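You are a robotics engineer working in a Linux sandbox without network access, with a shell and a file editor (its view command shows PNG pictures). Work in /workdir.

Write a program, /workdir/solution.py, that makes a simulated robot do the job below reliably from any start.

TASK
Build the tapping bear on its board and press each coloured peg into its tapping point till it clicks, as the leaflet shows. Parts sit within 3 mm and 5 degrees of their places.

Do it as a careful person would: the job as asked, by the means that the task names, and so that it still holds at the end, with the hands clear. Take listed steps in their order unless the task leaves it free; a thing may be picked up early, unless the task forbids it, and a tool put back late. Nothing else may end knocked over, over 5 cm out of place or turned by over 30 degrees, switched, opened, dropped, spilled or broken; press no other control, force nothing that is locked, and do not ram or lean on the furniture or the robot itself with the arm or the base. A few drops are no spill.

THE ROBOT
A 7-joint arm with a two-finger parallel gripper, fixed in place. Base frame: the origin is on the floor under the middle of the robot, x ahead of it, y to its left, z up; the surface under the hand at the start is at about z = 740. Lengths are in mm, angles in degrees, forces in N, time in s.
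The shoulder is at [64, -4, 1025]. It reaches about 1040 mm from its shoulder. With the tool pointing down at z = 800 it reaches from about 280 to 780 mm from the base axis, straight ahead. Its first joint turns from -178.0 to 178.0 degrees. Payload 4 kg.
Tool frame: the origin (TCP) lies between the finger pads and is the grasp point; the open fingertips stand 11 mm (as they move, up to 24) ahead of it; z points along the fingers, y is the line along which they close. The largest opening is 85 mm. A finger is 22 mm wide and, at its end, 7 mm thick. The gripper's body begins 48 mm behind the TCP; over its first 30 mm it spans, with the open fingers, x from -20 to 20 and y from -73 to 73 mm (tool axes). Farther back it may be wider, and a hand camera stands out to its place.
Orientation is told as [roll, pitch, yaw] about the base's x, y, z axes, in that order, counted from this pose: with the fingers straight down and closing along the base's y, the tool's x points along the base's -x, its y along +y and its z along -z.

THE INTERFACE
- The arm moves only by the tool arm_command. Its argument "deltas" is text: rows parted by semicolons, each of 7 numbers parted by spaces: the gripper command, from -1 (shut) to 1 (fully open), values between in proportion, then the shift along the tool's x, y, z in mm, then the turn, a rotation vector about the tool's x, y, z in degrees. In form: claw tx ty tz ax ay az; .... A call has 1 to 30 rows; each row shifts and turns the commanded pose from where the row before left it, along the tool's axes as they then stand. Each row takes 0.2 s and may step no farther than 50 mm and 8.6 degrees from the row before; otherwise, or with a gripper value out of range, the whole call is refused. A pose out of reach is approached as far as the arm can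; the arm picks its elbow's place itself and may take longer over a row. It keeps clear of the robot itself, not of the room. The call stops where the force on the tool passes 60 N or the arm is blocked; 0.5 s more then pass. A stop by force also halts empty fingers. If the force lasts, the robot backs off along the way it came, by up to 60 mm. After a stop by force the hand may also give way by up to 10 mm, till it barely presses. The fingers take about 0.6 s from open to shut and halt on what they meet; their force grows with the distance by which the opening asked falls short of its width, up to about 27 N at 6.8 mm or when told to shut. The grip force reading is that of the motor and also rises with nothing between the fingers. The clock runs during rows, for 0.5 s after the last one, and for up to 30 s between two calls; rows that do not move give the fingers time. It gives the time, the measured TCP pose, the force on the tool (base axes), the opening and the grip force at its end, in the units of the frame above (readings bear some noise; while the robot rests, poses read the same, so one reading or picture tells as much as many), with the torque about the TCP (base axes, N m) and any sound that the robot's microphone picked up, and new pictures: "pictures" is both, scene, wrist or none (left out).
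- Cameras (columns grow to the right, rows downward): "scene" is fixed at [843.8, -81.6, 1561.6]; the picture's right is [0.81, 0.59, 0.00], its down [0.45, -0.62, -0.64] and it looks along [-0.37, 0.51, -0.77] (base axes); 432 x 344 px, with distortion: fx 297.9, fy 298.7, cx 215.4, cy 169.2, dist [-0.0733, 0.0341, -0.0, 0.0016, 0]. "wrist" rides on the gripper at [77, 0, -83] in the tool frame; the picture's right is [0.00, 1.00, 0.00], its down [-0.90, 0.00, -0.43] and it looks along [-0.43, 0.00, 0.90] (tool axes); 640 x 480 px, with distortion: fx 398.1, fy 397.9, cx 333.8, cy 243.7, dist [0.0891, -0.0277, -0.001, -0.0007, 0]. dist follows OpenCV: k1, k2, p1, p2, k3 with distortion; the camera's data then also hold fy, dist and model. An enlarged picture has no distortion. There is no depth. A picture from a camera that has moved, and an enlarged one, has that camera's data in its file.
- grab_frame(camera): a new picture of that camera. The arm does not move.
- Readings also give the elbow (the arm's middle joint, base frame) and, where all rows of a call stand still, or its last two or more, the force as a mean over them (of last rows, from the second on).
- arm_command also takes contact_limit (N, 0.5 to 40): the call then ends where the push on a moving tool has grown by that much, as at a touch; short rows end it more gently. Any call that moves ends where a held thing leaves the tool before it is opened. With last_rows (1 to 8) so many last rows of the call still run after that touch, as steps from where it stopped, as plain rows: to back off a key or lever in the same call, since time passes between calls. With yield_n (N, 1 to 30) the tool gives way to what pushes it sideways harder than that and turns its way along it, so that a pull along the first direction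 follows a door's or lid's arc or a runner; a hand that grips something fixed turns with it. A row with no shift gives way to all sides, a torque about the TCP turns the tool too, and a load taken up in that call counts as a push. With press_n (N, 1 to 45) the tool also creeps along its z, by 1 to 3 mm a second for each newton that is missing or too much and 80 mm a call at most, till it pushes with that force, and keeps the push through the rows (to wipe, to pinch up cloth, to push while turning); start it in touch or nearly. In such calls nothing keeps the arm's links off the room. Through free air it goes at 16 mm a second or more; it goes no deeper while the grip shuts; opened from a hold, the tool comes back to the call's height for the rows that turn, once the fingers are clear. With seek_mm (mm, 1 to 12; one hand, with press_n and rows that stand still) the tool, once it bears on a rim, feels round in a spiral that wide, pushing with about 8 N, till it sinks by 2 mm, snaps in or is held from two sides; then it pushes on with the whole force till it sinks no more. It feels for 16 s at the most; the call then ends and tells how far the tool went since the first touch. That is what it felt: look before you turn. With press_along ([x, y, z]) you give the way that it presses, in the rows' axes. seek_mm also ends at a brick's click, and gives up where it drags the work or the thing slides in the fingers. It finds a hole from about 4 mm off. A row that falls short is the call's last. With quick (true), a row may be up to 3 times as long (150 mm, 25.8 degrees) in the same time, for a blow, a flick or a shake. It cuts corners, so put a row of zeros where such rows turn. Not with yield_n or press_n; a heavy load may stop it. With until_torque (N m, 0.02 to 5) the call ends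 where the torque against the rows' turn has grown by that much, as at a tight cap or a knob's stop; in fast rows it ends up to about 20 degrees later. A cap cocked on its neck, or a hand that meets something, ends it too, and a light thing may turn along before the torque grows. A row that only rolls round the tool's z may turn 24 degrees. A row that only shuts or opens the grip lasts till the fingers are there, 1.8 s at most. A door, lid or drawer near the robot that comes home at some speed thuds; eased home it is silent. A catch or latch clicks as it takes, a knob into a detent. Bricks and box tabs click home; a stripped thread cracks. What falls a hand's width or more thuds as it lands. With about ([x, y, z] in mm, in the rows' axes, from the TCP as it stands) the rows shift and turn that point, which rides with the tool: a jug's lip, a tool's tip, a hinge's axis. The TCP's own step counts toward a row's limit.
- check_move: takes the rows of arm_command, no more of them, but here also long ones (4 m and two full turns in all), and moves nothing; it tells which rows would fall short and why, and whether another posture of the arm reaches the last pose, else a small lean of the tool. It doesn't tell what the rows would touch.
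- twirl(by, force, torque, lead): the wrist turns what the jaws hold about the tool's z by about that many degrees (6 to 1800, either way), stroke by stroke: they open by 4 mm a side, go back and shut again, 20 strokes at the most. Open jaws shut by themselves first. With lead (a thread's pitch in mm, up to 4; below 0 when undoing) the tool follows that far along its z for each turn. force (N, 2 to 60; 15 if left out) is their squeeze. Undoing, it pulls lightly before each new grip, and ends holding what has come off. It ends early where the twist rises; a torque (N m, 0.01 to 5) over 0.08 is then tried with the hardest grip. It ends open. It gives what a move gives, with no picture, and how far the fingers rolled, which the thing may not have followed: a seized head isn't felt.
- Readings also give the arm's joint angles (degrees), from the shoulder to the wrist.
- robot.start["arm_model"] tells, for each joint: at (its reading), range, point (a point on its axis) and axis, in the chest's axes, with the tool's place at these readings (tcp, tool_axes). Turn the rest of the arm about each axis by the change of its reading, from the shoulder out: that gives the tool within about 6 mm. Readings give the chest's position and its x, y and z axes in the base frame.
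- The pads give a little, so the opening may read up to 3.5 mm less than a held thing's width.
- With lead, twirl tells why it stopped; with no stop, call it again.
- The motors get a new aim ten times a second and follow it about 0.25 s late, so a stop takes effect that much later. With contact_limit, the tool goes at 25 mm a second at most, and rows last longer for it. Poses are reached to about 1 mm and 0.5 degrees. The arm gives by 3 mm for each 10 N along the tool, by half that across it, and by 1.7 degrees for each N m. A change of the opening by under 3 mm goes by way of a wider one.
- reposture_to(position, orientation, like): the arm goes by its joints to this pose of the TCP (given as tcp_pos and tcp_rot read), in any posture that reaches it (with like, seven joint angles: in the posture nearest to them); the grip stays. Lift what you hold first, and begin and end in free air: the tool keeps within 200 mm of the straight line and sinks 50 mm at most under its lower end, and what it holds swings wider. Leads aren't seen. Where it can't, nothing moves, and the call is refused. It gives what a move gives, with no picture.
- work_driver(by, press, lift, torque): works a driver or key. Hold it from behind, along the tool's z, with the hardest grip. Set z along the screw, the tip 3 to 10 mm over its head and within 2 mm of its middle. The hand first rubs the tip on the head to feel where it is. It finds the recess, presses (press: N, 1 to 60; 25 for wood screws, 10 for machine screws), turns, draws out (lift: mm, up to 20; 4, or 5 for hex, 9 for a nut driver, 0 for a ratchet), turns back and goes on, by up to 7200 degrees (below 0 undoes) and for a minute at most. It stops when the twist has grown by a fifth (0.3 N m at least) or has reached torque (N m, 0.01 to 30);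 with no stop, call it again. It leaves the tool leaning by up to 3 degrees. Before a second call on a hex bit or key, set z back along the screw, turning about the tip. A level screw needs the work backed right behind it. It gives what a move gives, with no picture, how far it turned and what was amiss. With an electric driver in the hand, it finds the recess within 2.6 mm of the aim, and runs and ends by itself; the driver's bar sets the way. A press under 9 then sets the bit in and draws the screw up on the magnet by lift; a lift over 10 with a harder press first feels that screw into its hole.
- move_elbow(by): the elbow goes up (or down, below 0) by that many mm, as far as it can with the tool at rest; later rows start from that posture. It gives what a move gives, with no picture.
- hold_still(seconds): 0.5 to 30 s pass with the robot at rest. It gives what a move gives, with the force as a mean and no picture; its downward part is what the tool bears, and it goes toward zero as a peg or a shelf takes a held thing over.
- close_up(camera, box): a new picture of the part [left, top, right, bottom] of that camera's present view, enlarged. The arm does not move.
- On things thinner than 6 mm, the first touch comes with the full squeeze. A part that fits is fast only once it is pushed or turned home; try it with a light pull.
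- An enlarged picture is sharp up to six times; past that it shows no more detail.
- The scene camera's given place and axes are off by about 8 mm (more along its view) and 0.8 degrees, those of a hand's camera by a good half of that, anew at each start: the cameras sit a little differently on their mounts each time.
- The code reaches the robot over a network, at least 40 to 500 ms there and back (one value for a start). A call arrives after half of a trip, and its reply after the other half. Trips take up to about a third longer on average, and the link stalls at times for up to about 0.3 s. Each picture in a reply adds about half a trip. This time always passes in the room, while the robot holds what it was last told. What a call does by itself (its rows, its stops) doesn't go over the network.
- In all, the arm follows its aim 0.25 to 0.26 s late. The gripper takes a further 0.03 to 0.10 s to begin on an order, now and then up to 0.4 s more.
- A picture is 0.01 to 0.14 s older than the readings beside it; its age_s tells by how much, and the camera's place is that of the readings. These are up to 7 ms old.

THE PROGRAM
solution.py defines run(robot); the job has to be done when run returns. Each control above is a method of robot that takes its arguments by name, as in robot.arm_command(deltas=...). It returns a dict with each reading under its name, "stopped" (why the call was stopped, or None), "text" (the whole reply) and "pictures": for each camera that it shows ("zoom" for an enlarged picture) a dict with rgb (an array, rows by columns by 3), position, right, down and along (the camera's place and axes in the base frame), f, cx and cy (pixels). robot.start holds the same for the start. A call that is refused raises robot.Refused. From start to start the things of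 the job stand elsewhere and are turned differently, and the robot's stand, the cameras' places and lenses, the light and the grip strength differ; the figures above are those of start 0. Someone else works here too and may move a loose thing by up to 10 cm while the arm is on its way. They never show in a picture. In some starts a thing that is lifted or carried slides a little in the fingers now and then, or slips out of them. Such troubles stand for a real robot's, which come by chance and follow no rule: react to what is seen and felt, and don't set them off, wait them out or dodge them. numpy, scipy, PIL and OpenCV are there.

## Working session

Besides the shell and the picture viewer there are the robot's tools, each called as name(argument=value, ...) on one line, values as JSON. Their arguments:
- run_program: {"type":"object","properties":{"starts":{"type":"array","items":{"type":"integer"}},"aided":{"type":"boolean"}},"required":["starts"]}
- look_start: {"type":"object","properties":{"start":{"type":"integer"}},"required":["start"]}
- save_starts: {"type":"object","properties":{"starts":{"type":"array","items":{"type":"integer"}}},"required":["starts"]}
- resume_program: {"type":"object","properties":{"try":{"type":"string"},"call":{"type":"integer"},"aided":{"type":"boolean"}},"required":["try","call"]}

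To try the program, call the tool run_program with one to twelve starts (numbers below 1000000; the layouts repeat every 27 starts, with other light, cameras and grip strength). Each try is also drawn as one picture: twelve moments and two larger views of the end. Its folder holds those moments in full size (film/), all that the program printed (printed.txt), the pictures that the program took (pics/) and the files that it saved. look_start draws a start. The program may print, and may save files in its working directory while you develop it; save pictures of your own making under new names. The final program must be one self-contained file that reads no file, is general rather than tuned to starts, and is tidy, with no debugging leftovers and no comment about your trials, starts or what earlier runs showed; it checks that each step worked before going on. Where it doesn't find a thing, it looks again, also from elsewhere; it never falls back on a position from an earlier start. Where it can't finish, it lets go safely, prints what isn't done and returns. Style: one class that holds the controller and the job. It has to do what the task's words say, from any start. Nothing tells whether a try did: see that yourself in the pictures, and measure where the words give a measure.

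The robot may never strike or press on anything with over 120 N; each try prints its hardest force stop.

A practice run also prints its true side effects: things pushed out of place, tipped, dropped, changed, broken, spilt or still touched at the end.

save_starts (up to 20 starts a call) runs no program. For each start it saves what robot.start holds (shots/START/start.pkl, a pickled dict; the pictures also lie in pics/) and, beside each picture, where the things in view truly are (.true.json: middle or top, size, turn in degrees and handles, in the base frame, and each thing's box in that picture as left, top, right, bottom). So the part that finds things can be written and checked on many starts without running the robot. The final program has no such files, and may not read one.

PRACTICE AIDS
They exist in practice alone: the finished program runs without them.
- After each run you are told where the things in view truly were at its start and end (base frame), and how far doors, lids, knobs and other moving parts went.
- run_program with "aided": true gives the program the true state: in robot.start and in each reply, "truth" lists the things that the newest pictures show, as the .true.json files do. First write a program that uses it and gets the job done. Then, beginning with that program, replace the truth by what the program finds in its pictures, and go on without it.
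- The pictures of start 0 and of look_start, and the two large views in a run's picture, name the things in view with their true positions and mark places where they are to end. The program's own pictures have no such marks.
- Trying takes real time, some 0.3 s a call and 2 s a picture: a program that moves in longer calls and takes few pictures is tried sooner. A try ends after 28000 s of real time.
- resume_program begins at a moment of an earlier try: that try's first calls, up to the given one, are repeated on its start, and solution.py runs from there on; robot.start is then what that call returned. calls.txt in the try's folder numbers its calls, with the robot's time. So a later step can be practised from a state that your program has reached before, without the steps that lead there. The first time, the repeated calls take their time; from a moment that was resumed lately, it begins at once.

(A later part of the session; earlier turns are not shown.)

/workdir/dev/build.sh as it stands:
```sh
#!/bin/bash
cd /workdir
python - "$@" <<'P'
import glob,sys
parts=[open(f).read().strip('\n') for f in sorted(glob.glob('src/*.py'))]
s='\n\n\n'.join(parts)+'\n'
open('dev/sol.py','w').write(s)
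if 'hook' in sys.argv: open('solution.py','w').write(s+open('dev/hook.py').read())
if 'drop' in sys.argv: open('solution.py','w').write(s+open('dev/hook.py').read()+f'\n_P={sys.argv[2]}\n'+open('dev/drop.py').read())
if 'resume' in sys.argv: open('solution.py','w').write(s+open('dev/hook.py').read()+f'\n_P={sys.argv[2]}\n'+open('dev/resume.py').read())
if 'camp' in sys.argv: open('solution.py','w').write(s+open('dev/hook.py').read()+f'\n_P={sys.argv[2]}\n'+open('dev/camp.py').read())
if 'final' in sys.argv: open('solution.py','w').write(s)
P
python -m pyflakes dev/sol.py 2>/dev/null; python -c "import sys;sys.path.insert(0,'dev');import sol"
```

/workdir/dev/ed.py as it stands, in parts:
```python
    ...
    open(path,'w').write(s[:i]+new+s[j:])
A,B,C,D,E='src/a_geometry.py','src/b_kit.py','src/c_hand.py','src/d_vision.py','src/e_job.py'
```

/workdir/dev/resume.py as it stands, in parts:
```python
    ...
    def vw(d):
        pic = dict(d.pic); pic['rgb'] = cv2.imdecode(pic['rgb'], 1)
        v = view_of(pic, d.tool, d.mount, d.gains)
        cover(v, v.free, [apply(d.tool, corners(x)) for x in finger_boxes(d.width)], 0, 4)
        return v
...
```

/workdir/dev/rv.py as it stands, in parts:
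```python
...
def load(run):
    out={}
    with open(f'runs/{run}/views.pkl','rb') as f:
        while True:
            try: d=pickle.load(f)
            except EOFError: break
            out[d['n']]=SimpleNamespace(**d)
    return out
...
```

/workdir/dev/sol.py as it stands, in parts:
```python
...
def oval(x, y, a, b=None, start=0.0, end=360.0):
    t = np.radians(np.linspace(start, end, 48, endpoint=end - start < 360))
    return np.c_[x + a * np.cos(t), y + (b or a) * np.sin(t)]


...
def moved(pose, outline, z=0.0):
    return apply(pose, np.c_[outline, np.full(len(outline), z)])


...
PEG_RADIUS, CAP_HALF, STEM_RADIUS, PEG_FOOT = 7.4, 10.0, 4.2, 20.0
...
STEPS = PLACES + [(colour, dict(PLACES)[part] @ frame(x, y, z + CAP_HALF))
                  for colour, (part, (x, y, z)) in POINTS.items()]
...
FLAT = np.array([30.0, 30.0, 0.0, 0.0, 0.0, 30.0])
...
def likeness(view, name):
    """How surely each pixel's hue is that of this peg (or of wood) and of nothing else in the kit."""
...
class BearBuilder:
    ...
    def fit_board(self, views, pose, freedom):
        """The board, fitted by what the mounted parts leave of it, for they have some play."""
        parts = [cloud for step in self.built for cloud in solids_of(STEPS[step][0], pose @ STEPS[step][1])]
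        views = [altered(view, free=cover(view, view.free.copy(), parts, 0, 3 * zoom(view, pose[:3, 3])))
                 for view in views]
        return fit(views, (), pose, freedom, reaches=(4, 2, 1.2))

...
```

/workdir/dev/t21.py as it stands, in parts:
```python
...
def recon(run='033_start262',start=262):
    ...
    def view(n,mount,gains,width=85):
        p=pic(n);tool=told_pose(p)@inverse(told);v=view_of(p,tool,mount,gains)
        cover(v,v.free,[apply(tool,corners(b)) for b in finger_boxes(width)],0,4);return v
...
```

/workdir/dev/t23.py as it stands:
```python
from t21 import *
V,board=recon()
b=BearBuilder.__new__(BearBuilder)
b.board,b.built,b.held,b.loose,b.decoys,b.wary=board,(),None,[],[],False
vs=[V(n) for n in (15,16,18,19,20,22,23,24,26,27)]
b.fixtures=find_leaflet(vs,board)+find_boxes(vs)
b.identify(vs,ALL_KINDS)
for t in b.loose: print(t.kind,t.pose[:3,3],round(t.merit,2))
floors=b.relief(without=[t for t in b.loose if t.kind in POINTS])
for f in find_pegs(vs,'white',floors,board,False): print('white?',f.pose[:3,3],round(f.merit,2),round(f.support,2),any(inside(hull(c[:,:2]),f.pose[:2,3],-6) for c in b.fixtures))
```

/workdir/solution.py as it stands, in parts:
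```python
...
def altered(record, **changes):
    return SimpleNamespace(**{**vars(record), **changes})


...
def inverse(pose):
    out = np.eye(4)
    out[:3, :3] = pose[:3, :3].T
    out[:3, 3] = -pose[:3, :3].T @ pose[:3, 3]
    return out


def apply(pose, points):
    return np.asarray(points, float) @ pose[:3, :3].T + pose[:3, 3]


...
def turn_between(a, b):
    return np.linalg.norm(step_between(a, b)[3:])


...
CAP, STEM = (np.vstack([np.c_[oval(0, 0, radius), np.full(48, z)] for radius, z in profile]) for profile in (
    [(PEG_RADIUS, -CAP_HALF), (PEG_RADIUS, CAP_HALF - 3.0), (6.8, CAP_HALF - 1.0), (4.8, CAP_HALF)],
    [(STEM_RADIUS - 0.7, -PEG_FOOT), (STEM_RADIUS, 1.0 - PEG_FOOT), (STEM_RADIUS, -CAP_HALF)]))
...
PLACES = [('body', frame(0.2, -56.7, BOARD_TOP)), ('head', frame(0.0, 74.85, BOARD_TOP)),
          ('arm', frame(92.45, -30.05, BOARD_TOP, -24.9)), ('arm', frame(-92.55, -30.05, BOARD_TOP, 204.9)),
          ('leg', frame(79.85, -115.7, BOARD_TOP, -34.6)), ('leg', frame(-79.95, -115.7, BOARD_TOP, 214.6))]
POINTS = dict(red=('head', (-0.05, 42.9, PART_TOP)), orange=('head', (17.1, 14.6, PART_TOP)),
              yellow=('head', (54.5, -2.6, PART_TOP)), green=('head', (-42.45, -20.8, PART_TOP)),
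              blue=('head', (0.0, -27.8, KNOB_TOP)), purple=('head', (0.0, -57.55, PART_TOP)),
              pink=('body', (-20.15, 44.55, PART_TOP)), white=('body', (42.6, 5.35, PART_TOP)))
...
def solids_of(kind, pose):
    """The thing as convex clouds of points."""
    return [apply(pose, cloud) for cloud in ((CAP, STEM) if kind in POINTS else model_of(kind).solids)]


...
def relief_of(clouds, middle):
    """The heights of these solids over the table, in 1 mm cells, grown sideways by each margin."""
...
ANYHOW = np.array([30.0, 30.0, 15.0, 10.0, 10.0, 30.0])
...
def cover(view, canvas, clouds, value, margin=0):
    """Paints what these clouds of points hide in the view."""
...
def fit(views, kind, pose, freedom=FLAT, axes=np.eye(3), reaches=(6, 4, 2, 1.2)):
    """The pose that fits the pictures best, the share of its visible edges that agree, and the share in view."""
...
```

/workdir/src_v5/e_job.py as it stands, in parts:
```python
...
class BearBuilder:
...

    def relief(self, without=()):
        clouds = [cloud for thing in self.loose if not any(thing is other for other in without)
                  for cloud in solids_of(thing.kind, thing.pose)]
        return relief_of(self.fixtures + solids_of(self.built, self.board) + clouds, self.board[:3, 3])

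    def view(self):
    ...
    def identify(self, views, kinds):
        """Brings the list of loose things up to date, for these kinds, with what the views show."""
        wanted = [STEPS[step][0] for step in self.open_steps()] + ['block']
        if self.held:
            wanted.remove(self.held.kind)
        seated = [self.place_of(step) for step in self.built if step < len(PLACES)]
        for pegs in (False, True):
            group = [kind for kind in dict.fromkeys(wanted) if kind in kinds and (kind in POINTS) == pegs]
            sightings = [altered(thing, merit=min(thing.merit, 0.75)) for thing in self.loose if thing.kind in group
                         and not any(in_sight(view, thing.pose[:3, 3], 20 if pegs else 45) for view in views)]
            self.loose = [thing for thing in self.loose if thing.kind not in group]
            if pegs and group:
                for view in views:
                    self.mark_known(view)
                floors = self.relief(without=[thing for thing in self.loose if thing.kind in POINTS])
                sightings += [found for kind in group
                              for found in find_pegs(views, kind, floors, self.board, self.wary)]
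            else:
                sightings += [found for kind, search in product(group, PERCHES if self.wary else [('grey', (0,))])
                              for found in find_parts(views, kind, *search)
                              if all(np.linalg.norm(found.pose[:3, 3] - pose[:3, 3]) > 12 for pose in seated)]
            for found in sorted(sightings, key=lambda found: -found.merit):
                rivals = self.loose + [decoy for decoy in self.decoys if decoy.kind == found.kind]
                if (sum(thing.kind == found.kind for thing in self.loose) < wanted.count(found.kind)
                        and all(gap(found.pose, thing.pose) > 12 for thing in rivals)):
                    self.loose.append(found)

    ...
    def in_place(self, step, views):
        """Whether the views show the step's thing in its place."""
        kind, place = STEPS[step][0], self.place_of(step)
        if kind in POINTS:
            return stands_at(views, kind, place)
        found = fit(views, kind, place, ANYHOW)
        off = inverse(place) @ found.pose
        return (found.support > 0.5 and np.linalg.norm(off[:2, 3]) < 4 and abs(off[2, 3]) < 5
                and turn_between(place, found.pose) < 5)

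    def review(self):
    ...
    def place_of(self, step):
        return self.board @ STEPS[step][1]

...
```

```bash
cd /workdir && cp solution.py dev/final_v5.py && python - <<'P'
p='src/e_job.py';s=open(p).read()
def sub(a,b):
    global s
    assert s.count(a)==1,(s.count(a),a);s=s.replace(a,b)
sub('''    def relief(self, without=()):
        clouds = [cloud for thing in self.loose if not any(thing is other for other in without)
                  for cloud in solids_of(thing.kind, thing.pose)]
        return relief_of(self.fixtures + solids_of(self.built, self.board) + clouds, self.board[:3, 3])
''','''    def relief(self, without=(), fence=0.0):
        """The heights of all that is known; a fence raises the fixtures, lest anything be thought to rest on them."""
        clouds = [cloud for thing in self.loose if not any(thing is other for other in without)
                  for cloud in solids_of(thing.kind, thing.pose)]
        clouds += [cloud + [0, 0, fence] for cloud in self.fixtures]
        return relief_of(clouds + solids_of(self.built, self.board), self.board[:3, 3])
''')
sub('''floors = self.relief(without=[thing for thing in self.loose if thing.kind in POINTS])''','''floors = self.relief(without=[thing for thing in self.loose if thing.kind in POINTS], fence=100.0)''')
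sub('''        """Whether the views show the step's thing in its place."""''','''        """Whether the views show the step's thing in its place; a part is judged by what its pegs leave of it."""''')
sub('''        found = fit(views, kind, place, ANYHOW)
        off = inverse(place) @ found.pose
        return (found.support > 0.5 and np.linalg.norm(off[:2, 3]) < 4 and abs(off[2, 3]) < 5
                and turn_between(place, found.pose) < 5)
''','''        caps = [apply(self.place_of(other), CAP) for other in self.built if other >= len(PLACES)]
        views = [altered(view, free=cover(view, view.free.copy(), caps, 0, 2)) for view in views]
        found = fit(views, kind, place, ANYHOW)
        off = inverse(place) @ found.pose
        return (found.support > 0.38 and np.linalg.norm(off[:2, 3]) < 4 and abs(off[2, 3]) < 6
                and turn_between(place, found.pose) < 6)
''')
open(p,'w').write(s)
P
dev/build.sh final && awk 'length>120' solution.py | wc -l
sed -i 's/in POINTS\])$/in POINTS],fence=100.)/' dev/t23.py && python dev/t23.py | grep white
cat > dev/t24.py <<'P'
from t21 import *
V,board=recon()
b=BearBuilder.__new__(BearBuilder);b.board,b.built=board,tuple(range(14))
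print([bool(b.in_place(s,[V(403),V(404)])) for s in range(14)])
bad=0
for run in sorted(glob.glob('runs/027*')+glob.glob('runs/029*')+glob.glob('runs/030*')):
    D=load(run[5:]);ns=[n for n in sorted(D) if len(D[n].built)==14][:2]
    if not ns: continue
    d=D[ns[0]];b.board,b.built=d.board,d.built
    r=[s for s in range(14) if not b.in_place(s,[vw(D[n]) for n in ns])]
    b.built=();vs=[vw(altered(D[n],mount=d.mount,gains=d.gains)) for n in sorted(D)[3:6:2]]
    w=[s for s in range(6) if b.in_place(s,vs)]
    print(run[-3:],r,w,end='; ')
P
python dev/t24.py; echo; for r in 032_start260 033_start267; do ls runs/$r/pics | sort -n | grep png | awk -F_ '$1>=45 && $1<=90 {printf "%s ", $1}'; echo; done
```

```text
0
white [517.18 169.52 760.  ] 0.55
white? [517.18 169.52 760.  ] 0.55 0.59 False
white? [517.62 169.34 760.  ] 0.51 0.66 False
white? [258.6  762.65 747.4 ] 0.41 0.21 False
white? [209.6  713.57 747.4 ] 0.44 0.24 False
white? [307.62 808.05 747.4 ] 0.44 0.31 False
[True, True, True, True, True, True, True, True, True, True, True, True, True, True]
216 [] []; 217 [] []; 218 [] []; 219 [] []; 220 [] []; 222 [] []; 223 [] []; 224 [] []; 225 [] []; 226 [] []; 227 [] []; 228 [] []; 229 [] []; 230 [] []; 231 [] []; 232 [] []; 233 [] []; 234 [] []; 235 [] []; 236 [] []; 237 [] []; 238 [] []; 239 [] []; 240 [] []; 241 [] []; 242 [] []; 
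054 056 057 059 066 068 069 071 072 077 078 090 
050 051 052 054 059 060 062 064 065 070 071 085 086 088 089 
```

```bash
cd /workdir && cat > dev/t25.py <<'P'
import re,glob,collections,numpy as np
R=collections.defaultdict(list)
for f in sorted(glob.glob('runs/027*/log.txt')+glob.glob('runs/029*/log.txt')+glob.glob('runs/030*/log.txt')):
    for l in open(f):
        m=re.search(r'= refind \{kind=(\w+).*support=([\d.]+)',l)
        if m: R['refind',m[1]].append(float(m[2]))
        m=re.search(r'< inspect \{kind=(\w+).*merit=([\d.]+)',l)
        if m: R['inspect',m[1]].append(float(m[2]))
for k in sorted(R): a=np.sort(R[k]);print(k,len(a),a[:4],'median',np.median(a))
P
python dev/t25.py
cat > dev/t26.py <<'P'
from t21 import *
out=[]
for run in sorted(glob.glob('runs/029*')+glob.glob('runs/030*')):
    D=load(run[5:]);ns=sorted(D);d=D[ns[-1]]
    first=fit([vw(D[ns[0]])],(),d.board,ANYHOW,reaches=(14,9,6,4,2)).support
    cal=[fit([vw(D[n])],(),d.board,ANYHOW,reaches=(14,10,6,3,2)).support for n in ns[1:7]]
    b=BearBuilder.__new__(BearBuilder);b.board,b.built=d.board,d.built
    vs=[vw(D[n]) for n in ns if len(D[n].built)==14][:2]
    rev=b.fit_board(vs,d.board,FLAT).support
    sh=[]
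    for s in range(6,14):
        pose=b.place_of(s);x=[]
        for v in vs:
            cap=cover(v,np.zeros_like(v.free),[apply(pose,CAP)],1);cap=cover(v,cap,[moved(pose,oval(0,0,10.5),-CAP_HALF)],0)*v.free>0
            if cap.sum()>25:x.append(likeness(v,STEPS[s][0])[cap].mean())
        sh.append(min(x) if x else np.nan)
    out.append([first,min(cal),rev,*sh])
out=np.array(out);print('board first, calib, review; stands_at per peg');print(np.nanmin(out,0));print(np.nanmedian(out,0))
P
python dev/t26.py
python - <<'P'
import cv2,numpy as np
ims=[]
for r,ns in (('032_start260',(56,57,59,66)),('033_start267',(51,52,54,59))):
    row=[]
    for n in ns:
        im=cv2.resize(cv2.imread(f'/workdir/runs/{r}/pics/{n:03d}_wrist.png'),(480,360));cv2.putText(im,f'{r[-3:]}:{n}',(5,20),0,0.7,(0,0,255),2);row.append(im)
    ims.append(np.hstack(row))
cv2.imwrite('/workdir/dev/m4.png',np.vstack(ims))
P
```

```text
('inspect', 'arm') 61 [0.87 0.87 0.88 0.91] median 0.97
('inspect', 'blue') 34 [0.79 0.82 0.82 0.83] median 0.88
('inspect', 'body') 31 [0.77 0.79 0.8  0.8 ] median 0.86
('inspect', 'green') 29 [0.49 0.77 0.78 0.8 ] median 0.85
('inspect', 'head') 35 [0.83 0.84 0.86 0.87] median 0.93
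('inspect', 'leg') 61 [0.83 0.84 0.85 0.86] median 0.95
('inspect', 'orange') 29 [0.8  0.84 0.85 0.85] median 0.89
('inspect', 'pink') 30 [0.82 0.84 0.87 0.87] median 0.92
('inspect', 'purple') 26 [0.81 0.82 0.83 0.83] median 0.855
('inspect', 'red') 30 [0.8  0.8  0.82 0.84] median 0.88
('inspect', 'white') 28 [0.55 0.65 0.66 0.69] median 0.735
('inspect', 'yellow') 28 [0.77 0.8  0.87 0.88] median 0.93
('refind', 'arm') 58 [0.9  0.9  0.91 0.91] median 0.99
('refind', 'blue') 31 [0.8  0.84 0.88 0.88] median 0.91
('refind', 'body') 29 [0.01 0.02 0.77 0.78] median 0.86
('refind', 'green') 29 [0.71 0.76 0.8  0.81] median 0.86
('refind', 'head') 33 [0.02 0.03 0.95 0.95] median 0.98
('refind', 'leg') 58 [0.   0.9  0.91 0.91] median 0.96
('refind', 'orange') 29 [0.85 0.87 0.87 0.87] median 0.9
('refind', 'pink') 29 [0.91 0.91 0.91 0.92] median 0.93
('refind', 'purple') 26 [0.8  0.8  0.82 0.82] median 0.87
('refind', 'red') 29 [0.86 0.88 0.88 0.88] median 0.9
('refind', 'white') 28 [0.53 0.62 0.65 0.67] median 0.75
('refind', 'yellow') 28 [0.91 0.92 0.94 0.94] median 0.96
board first, calib, review; stands_at per peg
[0.94 0.92 0.75 0.62 0.67 0.84 0.52 0.56 0.61 0.7  0.65]
[0.97 0.95 0.99 0.71 0.81 0.94 0.76 0.73 0.7  0.84 0.99]
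```

View /workdir/dev/m4.png

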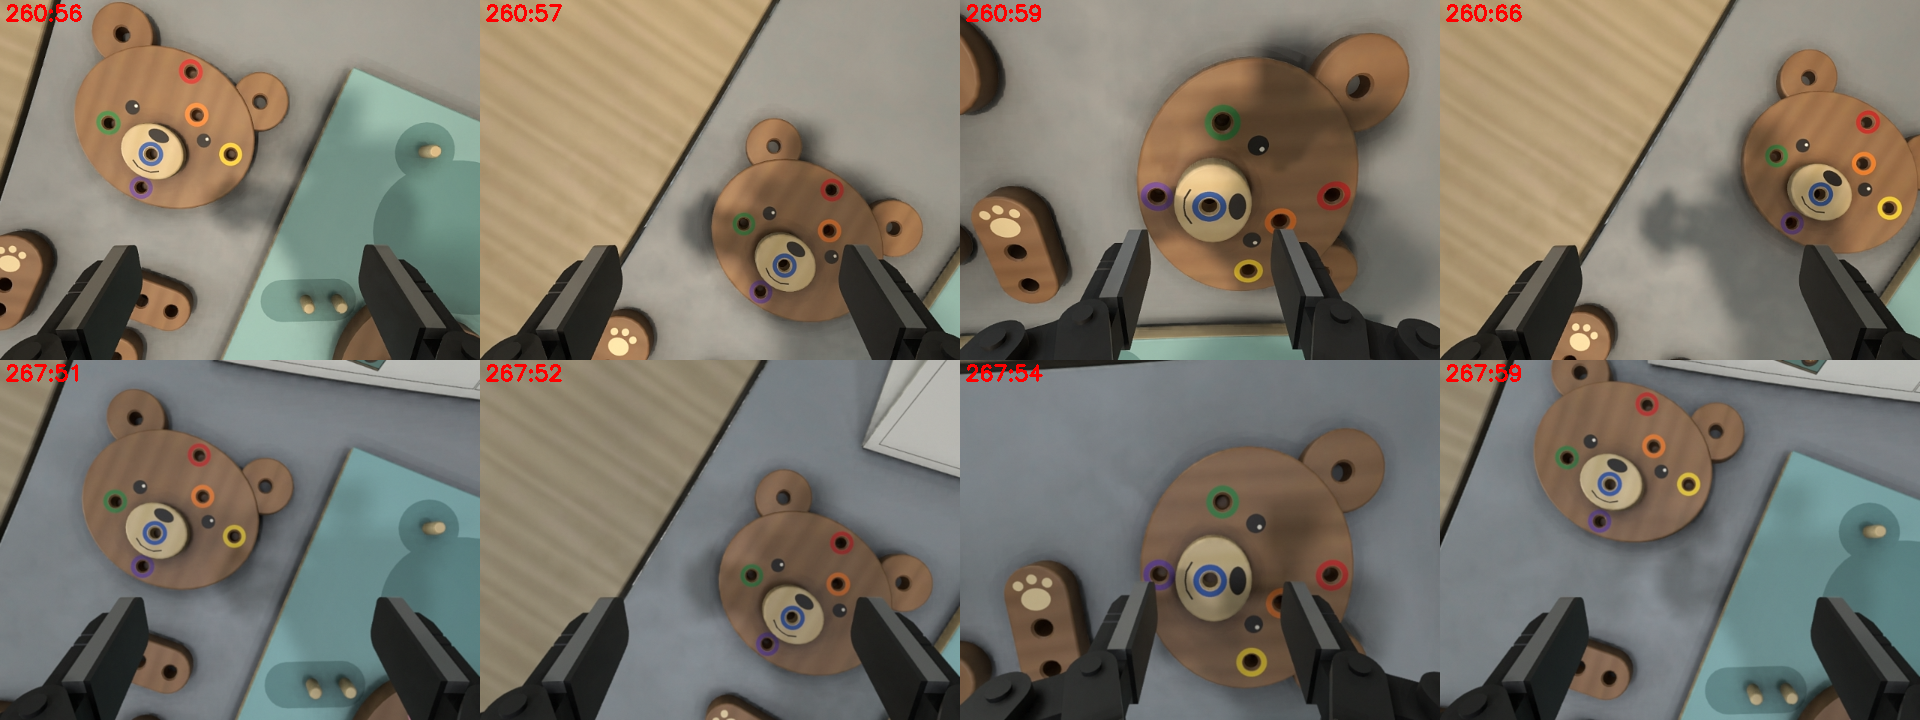

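```bash
cd /workdir && rm -rf src_v6 && cp -r src src_v6 && cmp solution.py dev/sol.py && diff dev/final_v5.py solution.py
```

```text
1106c1106,1107
<     def relief(self, without=()):
---
>     def relief(self, without=(), fence=0.0):
>         """The heights of all that is known; a fence raises the fixtures, lest anything be thought to rest on them."""
1109c1110,1111
<         return relief_of(self.fixtures + solids_of(self.built, self.board) + clouds, self.board[:3, 3])
---
>         clouds += [cloud + [0, 0, fence] for cloud in self.fixtures]
>         return relief_of(clouds + solids_of(self.built, self.board), self.board[:3, 3])
1214c1216
<                 floors = self.relief(without=[thing for thing in self.loose if thing.kind in POINTS])
---
>                 floors = self.relief(without=[thing for thing in self.loose if thing.kind in POINTS], fence=100.0)
1280c1282
<         """Whether the views show the step's thing in its place."""
---
>         """Whether the views show the step's thing in its place; a part is judged by what its pegs leave of it."""
1283a1286,1287
>         caps = [apply(self.place_of(other), CAP) for other in self.built if other >= len(PLACES)]
>         views = [altered(view, free=cover(view, view.free.copy(), caps, 0, 2)) for view in views]
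1286,1287c1290,1291
<         return (found.support > 0.5 and np.linalg.norm(off[:2, 3]) < 4 and abs(off[2, 3]) < 5
<                 and turn_between(place, found.pose) < 5)
---
>         return (found.support > 0.38 and np.linalg.norm(off[:2, 3]) < 4 and abs(off[2, 3]) < 6
>                 and turn_between(place, found.pose) < 6)
```

run_program(starts=[262,270,271,272,273,274,275,276,277,278])

```text
start 262: the program ran to its end; ended at 601 s after 295 calls; force stops 0; side effects: none; picture: runs/035_start262/film.png
truly, at the start (base frame, mm): bear board middle [496.0, 498.0, 754.0], turned -49.0 degrees; bear body middle [698.0, 370.0, 754.0], turned -32.0 degrees; bear head middle [359.0, 738.0, 754.0], turned 123.0 degrees; bear arm middle [795.0, 261.0, 748.0], turned 149.0 degrees; bear arm middle [302.0, 618.0, 748.0], turned 125.0 degrees; bear leg middle [210.0, 540.0, 748.0], turned -10.0 degrees; bear leg middle [215.0, 677.0, 748.0], turned -131.0 degrees; red peg middle [563.0, 131.0, 755.0], turned 153.0 degrees; orange peg middle [737.0, 227.0, 755.0], turned -120.0 degrees; yellow peg middle [669.0, 161.0, 755.0], turned 156.0 degrees; green peg middle [653.0, 260.0, 755.0], turned 51.0 degrees; blue peg middle [608.0, 284.0, 755.0], turned 45.0 degrees; purple peg middle [456.0, 217.0, 755.0], turned 62.0 degrees; pink peg middle [644.0, 119.0, 755.0], turned 69.0 degrees; white peg middle [516.0, 169.0, 755.0], turned -51.0 degrees
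truly, at the end (base frame, mm): bear board middle [496.0, 498.0, 754.0], turned -49.0 degrees; bear body middle [453.0, 461.0, 768.0], turned -49.0 degrees; bear head middle [552.0, 546.0, 768.0], turned -49.0 degrees; bear arm middle [533.0, 409.0, 762.0], turned -75.0 degrees; bear arm middle [413.0, 549.0, 762.0], turned 156.0 degrees; bear leg middle [460.0, 363.0, 762.0], turned -84.0 degrees; bear leg middle [356.0, 484.0, 762.0], turned 165.0 degrees; red peg middle [585.0, 574.0, 775.0], turned -121.0 degrees; orange peg middle [574.0, 543.0, 775.0], turned -94.0 degrees; yellow peg middle [586.0, 504.0, 775.0], turned -164.0 degrees; green peg middle [510.0, 565.0, 775.0], turned 138.0 degrees; blue peg middle [531.0, 528.0, 787.0], turned 56.0 degrees; purple peg middle [509.0, 509.0, 776.0], turned 73.0 degrees; pink peg middle [473.0, 504.0, 775.0], turned 94.0 degrees; white peg middle [484.0, 432.0, 776.0], turned -100.0 degrees; leaflet middle [775.0, 652.0, 873.0], turned -48.0 degrees
The bear is built and all its pegs are home.

start 270: the program ran to its end; ended at 658 s after 303 calls; force stops 0; side effects: none; picture: runs/035_start270/film.png
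truly, at the start (base frame, mm): bear board middle [476.0, 464.0, 754.0], turned -41.0 degrees; bear body middle [788.0, 384.0, 754.0], turned -30.0 degrees; bear head middle [343.0, 730.0, 754.0], turned 158.0 degrees; bear arm middle [608.0, 299.0, 748.0], turned -26.0 degrees; bear arm middle [291.0, 578.0, 748.0], turned 138.0 degrees; bear leg middle [228.0, 519.0, 748.0], turned -128.0 degrees; bear leg middle [157.0, 625.0, 748.0], turned 91.0 degrees; red peg middle [650.0, 147.0, 755.0], turned -94.0 degrees; orange peg middle [641.0, 104.0, 755.0], turned -52.0 degrees; yellow peg middle [696.0, 257.0, 755.0], turned 5.0 degrees; green peg middle [491.0, 200.0, 755.0], turned 43.0 degrees; blue peg middle [665.0, 227.0, 755.0], turned -42.0 degrees; purple peg middle [514.0, 174.0, 755.0], turned 163.0 degrees; pink peg middle [635.0, 63.0, 755.0], turned -44.0 degrees; white peg middle [705.0, 148.0, 755.0], turned 161.0 degrees; peg block middle [569.0, 209.0, 748.0], turned -45.0 degrees
truly, at the end (base frame, mm): bear board middle [476.0, 464.0, 754.0], turned -41.0 degrees; bear body middle [439.0, 420.0, 768.0], turned -41.0 degrees; bear head middle [524.0, 519.0, 768.0], turned -41.0 degrees; bear arm middle [525.0, 381.0, 762.0], turned -66.0 degrees; bear arm middle [386.0, 502.0, 762.0], turned 164.0 degrees; bear leg middle [460.0, 325.0, 762.0], turned -76.0 degrees; bear leg middle [339.0, 429.0, 762.0], turned 174.0 degrees; red peg middle [552.0, 551.0, 775.0], turned -30.0 degrees; orange peg middle [547.0, 519.0, 775.0], turned -34.0 degrees; yellow peg middle [563.0, 482.0, 775.0], turned 54.0 degrees; green peg middle [479.0, 532.0, 775.0], turned -163.0 degrees; blue peg middle [506.0, 499.0, 787.0], turned -9.0 degrees; purple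 peg middle [487.0, 476.0, 775.0], turned -163.0 degrees; pink peg middle [452.0, 467.0, 775.0], turned 5.0 degrees; white peg middle [473.0, 396.0, 775.0], turned 119.0 degrees; leaflet middle [645.0, 775.0, 873.0], turned -35.0 degrees
The bear is built and all its pegs are home.

start 271: the program ran to its end; ended at 626 s after 287 calls; force stops 0; side effects: none; picture: runs/035_start271/film.png
truly, at the start (base frame, mm): bear board middle [447.0, 421.0, 754.0], turned -44.0 degrees; bear body middle [670.0, 316.0, 754.0], turned -41.0 degrees; bear head middle [348.0, 695.0, 754.0], turned -41.0 degrees; bear arm middle [565.0, 259.0, 748.0], turned -42.0 degrees; bear arm middle [263.0, 539.0, 748.0], turned -41.0 degrees; bear leg middle [214.0, 483.0, 748.0], turned 158.0 degrees; red peg middle [673.0, 94.0, 755.0], turned 91.0 degrees; orange peg middle [716.0, 171.0, 755.0], turned 105.0 degrees; yellow peg middle [572.0, 69.0, 755.0], turned 155.0 degrees; green peg middle [723.0, 247.0, 755.0], turned -7.0 degrees; blue peg middle [603.0, 88.0, 755.0], turned -42.0 degrees; purple peg middle [508.0, 111.0, 755.0], turned -164.0 degrees; pink peg middle [623.0, 209.0, 755.0], turned 118.0 degrees; white peg middle [646.0, 175.0, 755.0], turned 29.0 degrees; peg block middle [534.0, 173.0, 748.0], turned -45.0 degrees
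truly, at the end (base frame, mm): bear board middle [447.0, 421.0, 754.0], turned -44.0 degrees; bear body middle [408.0, 380.0, 768.0], turned -44.0 degrees; bear head middle [499.0, 475.0, 768.0], turned -44.0 degrees; bear arm middle [493.0, 336.0, 762.0], turned -70.0 degrees; bear arm middle [360.0, 463.0, 762.0], turned 161.0 degrees; bear leg middle [425.0, 283.0, 762.0], turned -78.0 degrees; bear leg middle [310.0, 394.0, 762.0], turned 171.0 degrees; red peg middle [528.0, 505.0, 775.0], turned 123.0 degrees; orange peg middle [521.0, 473.0, 775.0], turned 137.0 degrees; yellow peg middle [536.0, 436.0, 775.0], turned -160.0 degrees; green peg middle [455.0, 488.0, 776.0], turned 84.0 degrees; blue peg middle [480.0, 454.0, 788.0], turned -11.0 degrees; purple peg middle [459.0, 433.0, 775.0], turned -132.0 degrees; pink peg middle [424.0, 425.0, 775.0], turned 179.0 degrees; white peg middle [441.0, 354.0, 776.0], turned -1.0 degrees; leaflet middle [672.0, 683.0, 873.0], turned -39.0 degrees
The bear is built and all its pegs are home.

start 272: the program ran to its end; ended at 689 s after 285 calls; force stops 0; side effects: none; picture: runs/035_start272/film.png
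truly, at the start (base frame, mm): bear board middle [516.0, 431.0, 754.0], turned -45.0 degrees; bear body middle [797.0, 281.0, 754.0], turned -64.0 degrees; bear head middle [419.0, 691.0, 754.0], turned -59.0 degrees; bear arm middle [687.0, 213.0, 748.0], turned -58.0 degrees; bear arm middle [321.0, 608.0, 748.0], turned 147.0 degrees; bear leg middle [289.0, 463.0, 748.0], turned 50.0 degrees; bear leg middle [201.0, 598.0, 748.0], turned 56.0 degrees; red peg middle [662.0, 306.0, 755.0], turned 173.0 degrees; orange peg middle [725.0, 81.0, 755.0], turned 145.0 degrees; yellow peg middle [732.0, 153.0, 755.0], turned 119.0 degrees; green peg middle [498.0, 173.0, 755.0], turned -120.0 degrees; blue peg middle [547.0, 167.0, 755.0], turned 0.0 degrees; purple peg middle [571.0, 103.0, 755.0], turned 118.0 degrees; pink peg middle [527.0, 215.0, 755.0], turned 49.0 degrees; white peg middle [441.0, 233.0, 755.0], turned -14.0 degrees; peg block middle [605.0, 173.0, 748.0], turned -45.0 degrees
truly, at the end (base frame, mm): bear board middle [516.0, 431.0, 754.0], turned -45.0 degrees; bear body middle [476.0, 391.0, 768.0], turned -45.0 degrees; bear head middle [568.0, 484.0, 768.0], turned -45.0 degrees; bear arm middle [560.0, 345.0, 762.0], turned -70.0 degrees; bear arm middle [430.0, 475.0, 762.0], turned 160.0 degrees; bear leg middle [491.0, 293.0, 762.0], turned -79.0 degrees; bear leg middle [378.0, 406.0, 762.0], turned 169.0 degrees; red peg middle [599.0, 514.0, 776.0], turned -173.0 degrees; orange peg middle [591.0, 482.0, 776.0], turned -169.0 degrees; yellow peg middle [605.0, 444.0, 775.0], turned 164.0 degrees; green peg middle [524.0, 499.0, 776.0], turned 31.0 degrees; blue peg middle [549.0, 464.0, 787.0], turned 32.0 degrees; purple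 peg middle [528.0, 443.0, 775.0], turned 147.0 degrees; pink peg middle [493.0, 436.0, 775.0], turned 64.0 degrees; white peg middle [509.0, 365.0, 775.0], turned -60.0 degrees; leaflet middle [770.0, 666.0, 873.0], turned -41.0 degrees
The bear is built and all its pegs are home.

start 273: the program ran to its end; ended at 891 s after 348 calls; force stops 0; side effects: none; picture: runs/035_start273/film.png
truly, at the start (base frame, mm): bear board middle [452.0, 458.0, 754.0], turned -41.0 degrees; bear body middle [679.0, 346.0, 754.0], turned -141.0 degrees; bear head middle [341.0, 708.0, 754.0], turned -46.0 degrees; bear arm middle [608.0, 236.0, 748.0], turned -74.0 degrees; bear arm middle [283.0, 585.0, 748.0], turned 96.0 degrees; bear leg middle [213.0, 508.0, 748.0], turned -124.0 degrees; bear leg middle [120.0, 571.0, 748.0], turned 86.0 degrees; red peg middle [412.0, 218.0, 755.0], turned 164.0 degrees; orange peg middle [497.0, 109.0, 755.0], turned 99.0 degrees; yellow peg middle [582.0, 37.0, 755.0], turned -97.0 degrees; green peg middle [757.0, 181.0, 755.0], turned 126.0 degrees; blue peg middle [650.0, 136.0, 755.0], turned 146.0 degrees; purple peg middle [570.0, 329.0, 755.0], turned -146.0 degrees; pink peg middle [621.0, 49.0, 755.0], turned 119.0 degrees; white peg middle [536.0, 77.0, 755.0], turned 130.0 degrees; peg block middle [534.0, 173.0, 748.0], turned -45.0 degrees
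truly, at the end (base frame, mm): bear board middle [452.0, 457.0, 754.0], turned -41.0 degrees; bear body middle [414.0, 414.0, 768.0], turned -41.0 degrees; bear head middle [501.0, 513.0, 768.0], turned -41.0 degrees; bear arm middle [501.0, 375.0, 762.0], turned -66.0 degrees; bear arm middle [362.0, 495.0, 762.0], turned 164.0 degrees; bear leg middle [436.0, 318.0, 762.0], turned -75.0 degrees; bear leg middle [315.0, 423.0, 762.0], turned 174.0 degrees; red peg middle [529.0, 545.0, 775.0], turned 94.0 degrees; orange peg middle [523.0, 513.0, 775.0], turned 74.0 degrees; yellow peg middle [540.0, 476.0, 775.0], turned -107.0 degrees; green peg middle [456.0, 525.0, 775.0], turned -45.0 degrees; blue peg middle [483.0, 492.0, 787.0], turned -179.0 degrees; purple peg middle [464.0, 470.0, 775.0], turned -126.0 degrees; pink peg middle [428.0, 461.0, 775.0], turned 167.0 degrees; white peg middle [449.0, 390.0, 775.0], turned 58.0 degrees; leaflet middle [689.0, 692.0, 873.0], turned -47.0 degrees
body: it slipped out of the fingers
right leg: it slipped out of the fingers
green peg: it slipped out of the fingers
The bear is built and all its pegs are home.

start 274: the program ran to its end; ended at 584 s after 278 calls; force stops 0; side effects: none; picture: runs/035_start274/film.png
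truly, at the start (base frame, mm): bear board middle [641.0, 289.0, 754.0], turned -91.0 degrees; bear body middle [767.0, 63.0, 754.0], turned 179.0 degrees; bear head middle [720.0, 555.0, 754.0], turned -94.0 degrees; bear arm middle [730.0, -57.0, 748.0], turned 25.0 degrees; bear arm middle [540.0, 663.0, 748.0], turned -81.0 degrees; bear leg middle [598.0, 540.0, 748.0], turned 82.0 degrees; bear leg middle [495.0, 529.0, 748.0], turned 51.0 degrees; red peg middle [646.0, 46.0, 755.0], turned 10.0 degrees; orange peg middle [499.0, -126.0, 755.0], turned 83.0 degrees; yellow peg middle [536.0, -57.0, 755.0], turned -176.0 degrees; green peg middle [434.0, 181.0, 755.0], turned -154.0 degrees; blue peg middle [602.0, 54.0, 755.0], turned -146.0 degrees; purple peg middle [450.0, 369.0, 755.0], turned -173.0 degrees; pink peg middle [640.0, -43.0, 755.0], turned 72.0 degrees; white peg middle [604.0, 121.0, 755.0], turned -169.0 degrees; peg block middle [500.0, 45.0, 748.0], turned -90.0 degrees
truly, at the end (base frame, mm): bear board middle [641.0, 289.0, 754.0], turned -91.0 degrees; bear body middle [585.0, 290.0, 768.0], turned -90.0 degrees; bear head middle [715.0, 288.0, 768.0], turned -91.0 degrees; bear arm middle [610.0, 198.0, 762.0], turned -116.0 degrees; bear arm middle [612.0, 381.0, 762.0], turned 114.0 degrees; bear leg middle [526.0, 370.0, 762.0], turned 124.0 degrees; bear leg middle [526.0, 210.0, 762.0], turned -126.0 degrees; red peg middle [758.0, 288.0, 775.0], turned 55.0 degrees; orange peg middle [730.0, 271.0, 775.0], turned 172.0 degrees; yellow peg middle [712.0, 234.0, 775.0], turned 168.0 degrees; green peg middle [695.0, 331.0, 776.0], turned 175.0 degrees; blue peg middle [688.0, 289.0, 787.0], turned -132.0 degrees; purple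 peg middle [658.0, 289.0, 775.0], turned 141.0 degrees; pink peg middle [629.0, 309.0, 775.0], turned 71.0 degrees; white peg middle [589.0, 248.0, 775.0], turned -96.0 degrees; leaflet middle [952.0, 391.0, 873.0], turned -86.0 degrees
The bear is built and all its pegs are home.

start 275: the program ran to its end; ended at 684 s after 281 calls; force stops 0; side effects: none; picture: runs/035_start275/film.png
truly, at the start (base frame, mm): bear board middle [481.0, 325.0, 754.0], turned -45.0 degrees; bear body middle [691.0, 210.0, 754.0], turned 121.0 degrees; bear head middle [361.0, 568.0, 754.0], turned -43.0 degrees; bear arm middle [722.0, 13.0, 748.0], turned 50.0 degrees; bear arm middle [314.0, 444.0, 748.0], turned 132.0 degrees; bear leg middle [247.0, 384.0, 748.0], turned -135.0 degrees; bear leg middle [169.0, 442.0, 748.0], turned -12.0 degrees; red peg middle [669.0, 83.0, 755.0], turned 170.0 degrees; orange peg middle [818.0, 173.0, 755.0], turned 19.0 degrees; yellow peg middle [669.0, -38.0, 755.0], turned -153.0 degrees; green peg middle [343.0, 196.0, 755.0], turned 29.0 degrees; blue peg middle [460.0, 84.0, 755.0], turned 59.0 degrees; purple peg middle [564.0, 167.0, 755.0], turned -31.0 degrees; pink peg middle [804.0, 330.0, 755.0], turned 169.0 degrees; white peg middle [626.0, 119.0, 755.0], turned -149.0 degrees; peg block middle [569.0, 67.0, 748.0], turned -45.0 degrees
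truly, at the end (base frame, mm): bear board middle [481.0, 325.0, 754.0], turned -45.0 degrees; bear body middle [441.0, 285.0, 768.0], turned -45.0 degrees; bear head middle [533.0, 378.0, 768.0], turned -45.0 degrees; bear arm middle [395.0, 369.0, 762.0], turned 160.0 degrees; bear arm middle [525.0, 239.0, 762.0], turned -70.0 degrees; bear leg middle [455.0, 187.0, 762.0], turned -80.0 degrees; bear leg middle [343.0, 300.0, 762.0], turned 169.0 degrees; red peg middle [563.0, 408.0, 775.0], turned -175.0 degrees; orange peg middle [555.0, 376.0, 775.0], turned 79.0 degrees; yellow peg middle [570.0, 337.0, 775.0], turned -92.0 degrees; green peg middle [489.0, 393.0, 776.0], turned -62.0 degrees; blue peg middle [514.0, 358.0, 787.0], turned 74.0 degrees; purple peg middle [493.0, 337.0, 775.0], turned 0.0 degrees; pink peg middle [457.0, 330.0, 775.0], turned 95.0 degrees; white peg middle [474.0, 259.0, 775.0], turned 165.0 degrees; leaflet middle [682.0, 578.0, 873.0], turned -54.0 degrees
The bear is built and all its pegs are home.

start 276: the program ran to its end; ended at 572 s after 281 calls; force stops 0; side effects: none; picture: runs/035_start276/film.png
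truly, at the start (base frame, mm): bear board middle [516.0, 361.0, 754.0], turned -45.0 degrees; bear body middle [771.0, 244.0, 754.0], turned 114.0 degrees; bear head middle [442.0, 728.0, 754.0], turned -41.0 degrees; bear arm middle [663.0, 147.0, 748.0], turned -42.0 degrees; bear arm middle [343.0, 588.0, 748.0], turned 61.0 degrees; bear leg middle [254.0, 442.0, 748.0], turned -154.0 degrees; bear leg middle [218.0, 571.0, 748.0], turned -48.0 degrees; red peg middle [711.0, 447.0, 755.0], turned 51.0 degrees; orange peg middle [673.0, 17.0, 755.0], turned 11.0 degrees; yellow peg middle [595.0, 41.0, 755.0], turned -146.0 degrees; green peg middle [629.0, 242.0, 755.0], turned 3.0 degrees; blue peg middle [560.0, 72.0, 755.0], turned 51.0 degrees; purple peg middle [429.0, 172.0, 755.0], turned -66.0 degrees; pink peg middle [613.0, 202.0, 755.0], turned -36.0 degrees; white peg middle [540.0, 151.0, 755.0], turned 60.0 degrees
truly, at the end (base frame, mm): bear board middle [516.0, 360.0, 754.0], turned -45.0 degrees; bear body middle [476.0, 320.0, 768.0], turned -45.0 degrees; bear head middle [569.0, 413.0, 768.0], turned -45.0 degrees; bear arm middle [560.0, 274.0, 762.0], turned -70.0 degrees; bear arm middle [430.0, 404.0, 762.0], turned 160.0 degrees; bear leg middle [491.0, 222.0, 762.0], turned -80.0 degrees; bear leg middle [379.0, 335.0, 762.0], turned 169.0 degrees; red peg middle [598.0, 443.0, 775.0], turned 36.0 degrees; orange peg middle [591.0, 411.0, 775.0], turned 56.0 degrees; yellow peg middle [605.0, 373.0, 776.0], turned -161.0 degrees; green peg middle [525.0, 428.0, 776.0], turned 94.0 degrees; blue peg middle [549.0, 393.0, 788.0], turned 66.0 degrees; purple peg middle [528.0, 372.0, 775.0], turned -51.0 degrees; pink peg middle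 [493.0, 365.0, 775.0], turned -5.0 degrees; white peg middle [509.0, 294.0, 775.0], turned 30.0 degrees; leaflet middle [768.0, 577.0, 873.0], turned -48.0 degrees
The bear is built and all its pegs are home.

start 277: the program ran to its end; ended at 649 s after 287 calls; force stops 0; side effects: none; picture: runs/035_start277/film.png
truly, at the start (base frame, mm): bear board middle [445.0, 431.0, 754.0], turned -45.0 degrees; bear body middle [737.0, 358.0, 754.0], turned -45.0 degrees; bear head middle [330.0, 683.0, 754.0], turned -50.0 degrees; bear arm middle [672.0, 188.0, 748.0], turned -137.0 degrees; bear arm middle [217.0, 625.0, 748.0], turned 133.0 degrees; bear leg middle [180.0, 508.0, 748.0], turned 43.0 degrees; bear leg middle [122.0, 608.0, 748.0], turned -32.0 degrees; red peg middle [607.0, 293.0, 755.0], turned 155.0 degrees; orange peg middle [702.0, 261.0, 755.0], turned 67.0 degrees; yellow peg middle [599.0, 61.0, 755.0], turned 146.0 degrees; green peg middle [504.0, 260.0, 755.0], turned 48.0 degrees; blue peg middle [557.0, 53.0, 755.0], turned -175.0 degrees; purple peg middle [709.0, 144.0, 755.0], turned 64.0 degrees; pink peg middle [590.0, 241.0, 755.0], turned -158.0 degrees; white peg middle [637.0, 248.0, 755.0], turned -89.0 degrees; peg block middle [534.0, 173.0, 748.0], turned -45.0 degrees
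truly, at the end (base frame, mm): bear board middle [445.0, 431.0, 754.0], turned -45.0 degrees; bear body middle [406.0, 391.0, 768.0], turned -45.0 degrees; bear head middle [498.0, 484.0, 768.0], turned -45.0 degrees; bear arm middle [489.0, 345.0, 762.0], turned -70.0 degrees; bear arm middle [359.0, 475.0, 762.0], turned 160.0 degrees; bear leg middle [421.0, 294.0, 762.0], turned -80.0 degrees; bear leg middle [307.0, 406.0, 762.0], turned 170.0 degrees; red peg middle [528.0, 514.0, 775.0], turned 170.0 degrees; orange peg middle [521.0, 482.0, 775.0], turned 97.0 degrees; yellow peg middle [535.0, 444.0, 775.0], turned -154.0 degrees; green peg middle [454.0, 498.0, 775.0], turned 123.0 degrees; blue peg middle [479.0, 464.0, 787.0], turned -130.0 degrees; purple peg middle [458.0, 443.0, 775.0], turned 169.0 degrees; pink peg middle [422.0, 436.0, 775.0], turned -143.0 degrees; white peg middle [438.0, 364.0, 775.0], turned -135.0 degrees; leaflet middle [686.0, 702.0, 873.0], turned -44.0 degrees
The bear is built and all its pegs are home.

start 278: the program ran to its end; ended at 703 s after 286 calls; force stops 0; side effects: none; picture: runs/035_start278/film.png
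truly, at the start (base frame, mm): bear board middle [410.0, 467.0, 754.0], turned -45.0 degrees; bear body middle [595.0, 327.0, 754.0], turned 43.0 degrees; bear head middle [309.0, 735.0, 754.0], turned -46.0 degrees; bear arm middle [698.0, 229.0, 748.0], turned -33.0 degrees; bear arm middle [181.0, 668.0, 748.0], turned -65.0 degrees; bear leg middle [228.0, 573.0, 748.0], turned -141.0 degrees; bear leg middle [117.0, 587.0, 748.0], turned 137.0 degrees; red peg middle [576.0, 231.0, 755.0], turned 153.0 degrees; orange peg middle [340.0, 274.0, 755.0], turned 159.0 degrees; yellow peg middle [749.0, 498.0, 755.0], turned -108.0 degrees; green peg middle [623.0, 86.0, 755.0], turned 55.0 degrees; purple peg middle [164.0, 535.0, 755.0], turned 38.0 degrees; pink peg middle [582.0, 134.0, 755.0], turned 124.0 degrees; white peg middle [614.0, 211.0, 755.0], turned -12.0 degrees
truly, at the end (base frame, mm): bear board middle [410.0, 467.0, 754.0], turned -45.0 degrees; bear body middle [370.0, 426.0, 768.0], turned -45.0 degrees; bear head middle [462.0, 519.0, 768.0], turned -45.0 degrees; bear arm middle [454.0, 381.0, 762.0], turned -70.0 degrees; bear arm middle [324.0, 510.0, 762.0], turned 160.0 degrees; bear leg middle [385.0, 329.0, 762.0], turned -79.0 degrees; bear leg middle [272.0, 442.0, 762.0], turned 170.0 degrees; red peg middle [492.0, 549.0, 775.0], turned -177.0 degrees; orange peg middle [485.0, 517.0, 775.0], turned 159.0 degrees; yellow peg middle [499.0, 479.0, 775.0], turned -78.0 degrees; green peg middle [418.0, 534.0, 775.0], turned 162.0 degrees; blue peg middle [443.0, 500.0, 787.0], turned -168.0 degrees; purple peg middle [422.0, 479.0, 775.0], turned 9.0 degrees; pink peg middle [387.0, 472.0, 775.0], turned 155.0 degrees; leaflet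 middle [641.0, 737.0, 873.0], turned -53.0 degrees; peg block middle [499.0, 209.0, 748.0], turned -45.0 degrees
The bear is built and all its pegs are home.
```

```bash
cd /workdir && cmp solution.py dev/sol.py && cmp solution.py runs/035_start278/solution.py && python - <<'P'
import cv2,numpy as np,glob
fs=sorted(glob.glob('runs/035_start278/pics/*_wrist.png'),key=lambda f:int(f.split('/')[-1].split('_')[0]))[-2:]
print(fs);cv2.imwrite('dev/m5.png',np.hstack([cv2.imread(f) for f in fs]))
P
```

```text
['runs/035_start278/pics/326_wrist.png', 'runs/035_start278/pics/327_wrist.png']
```

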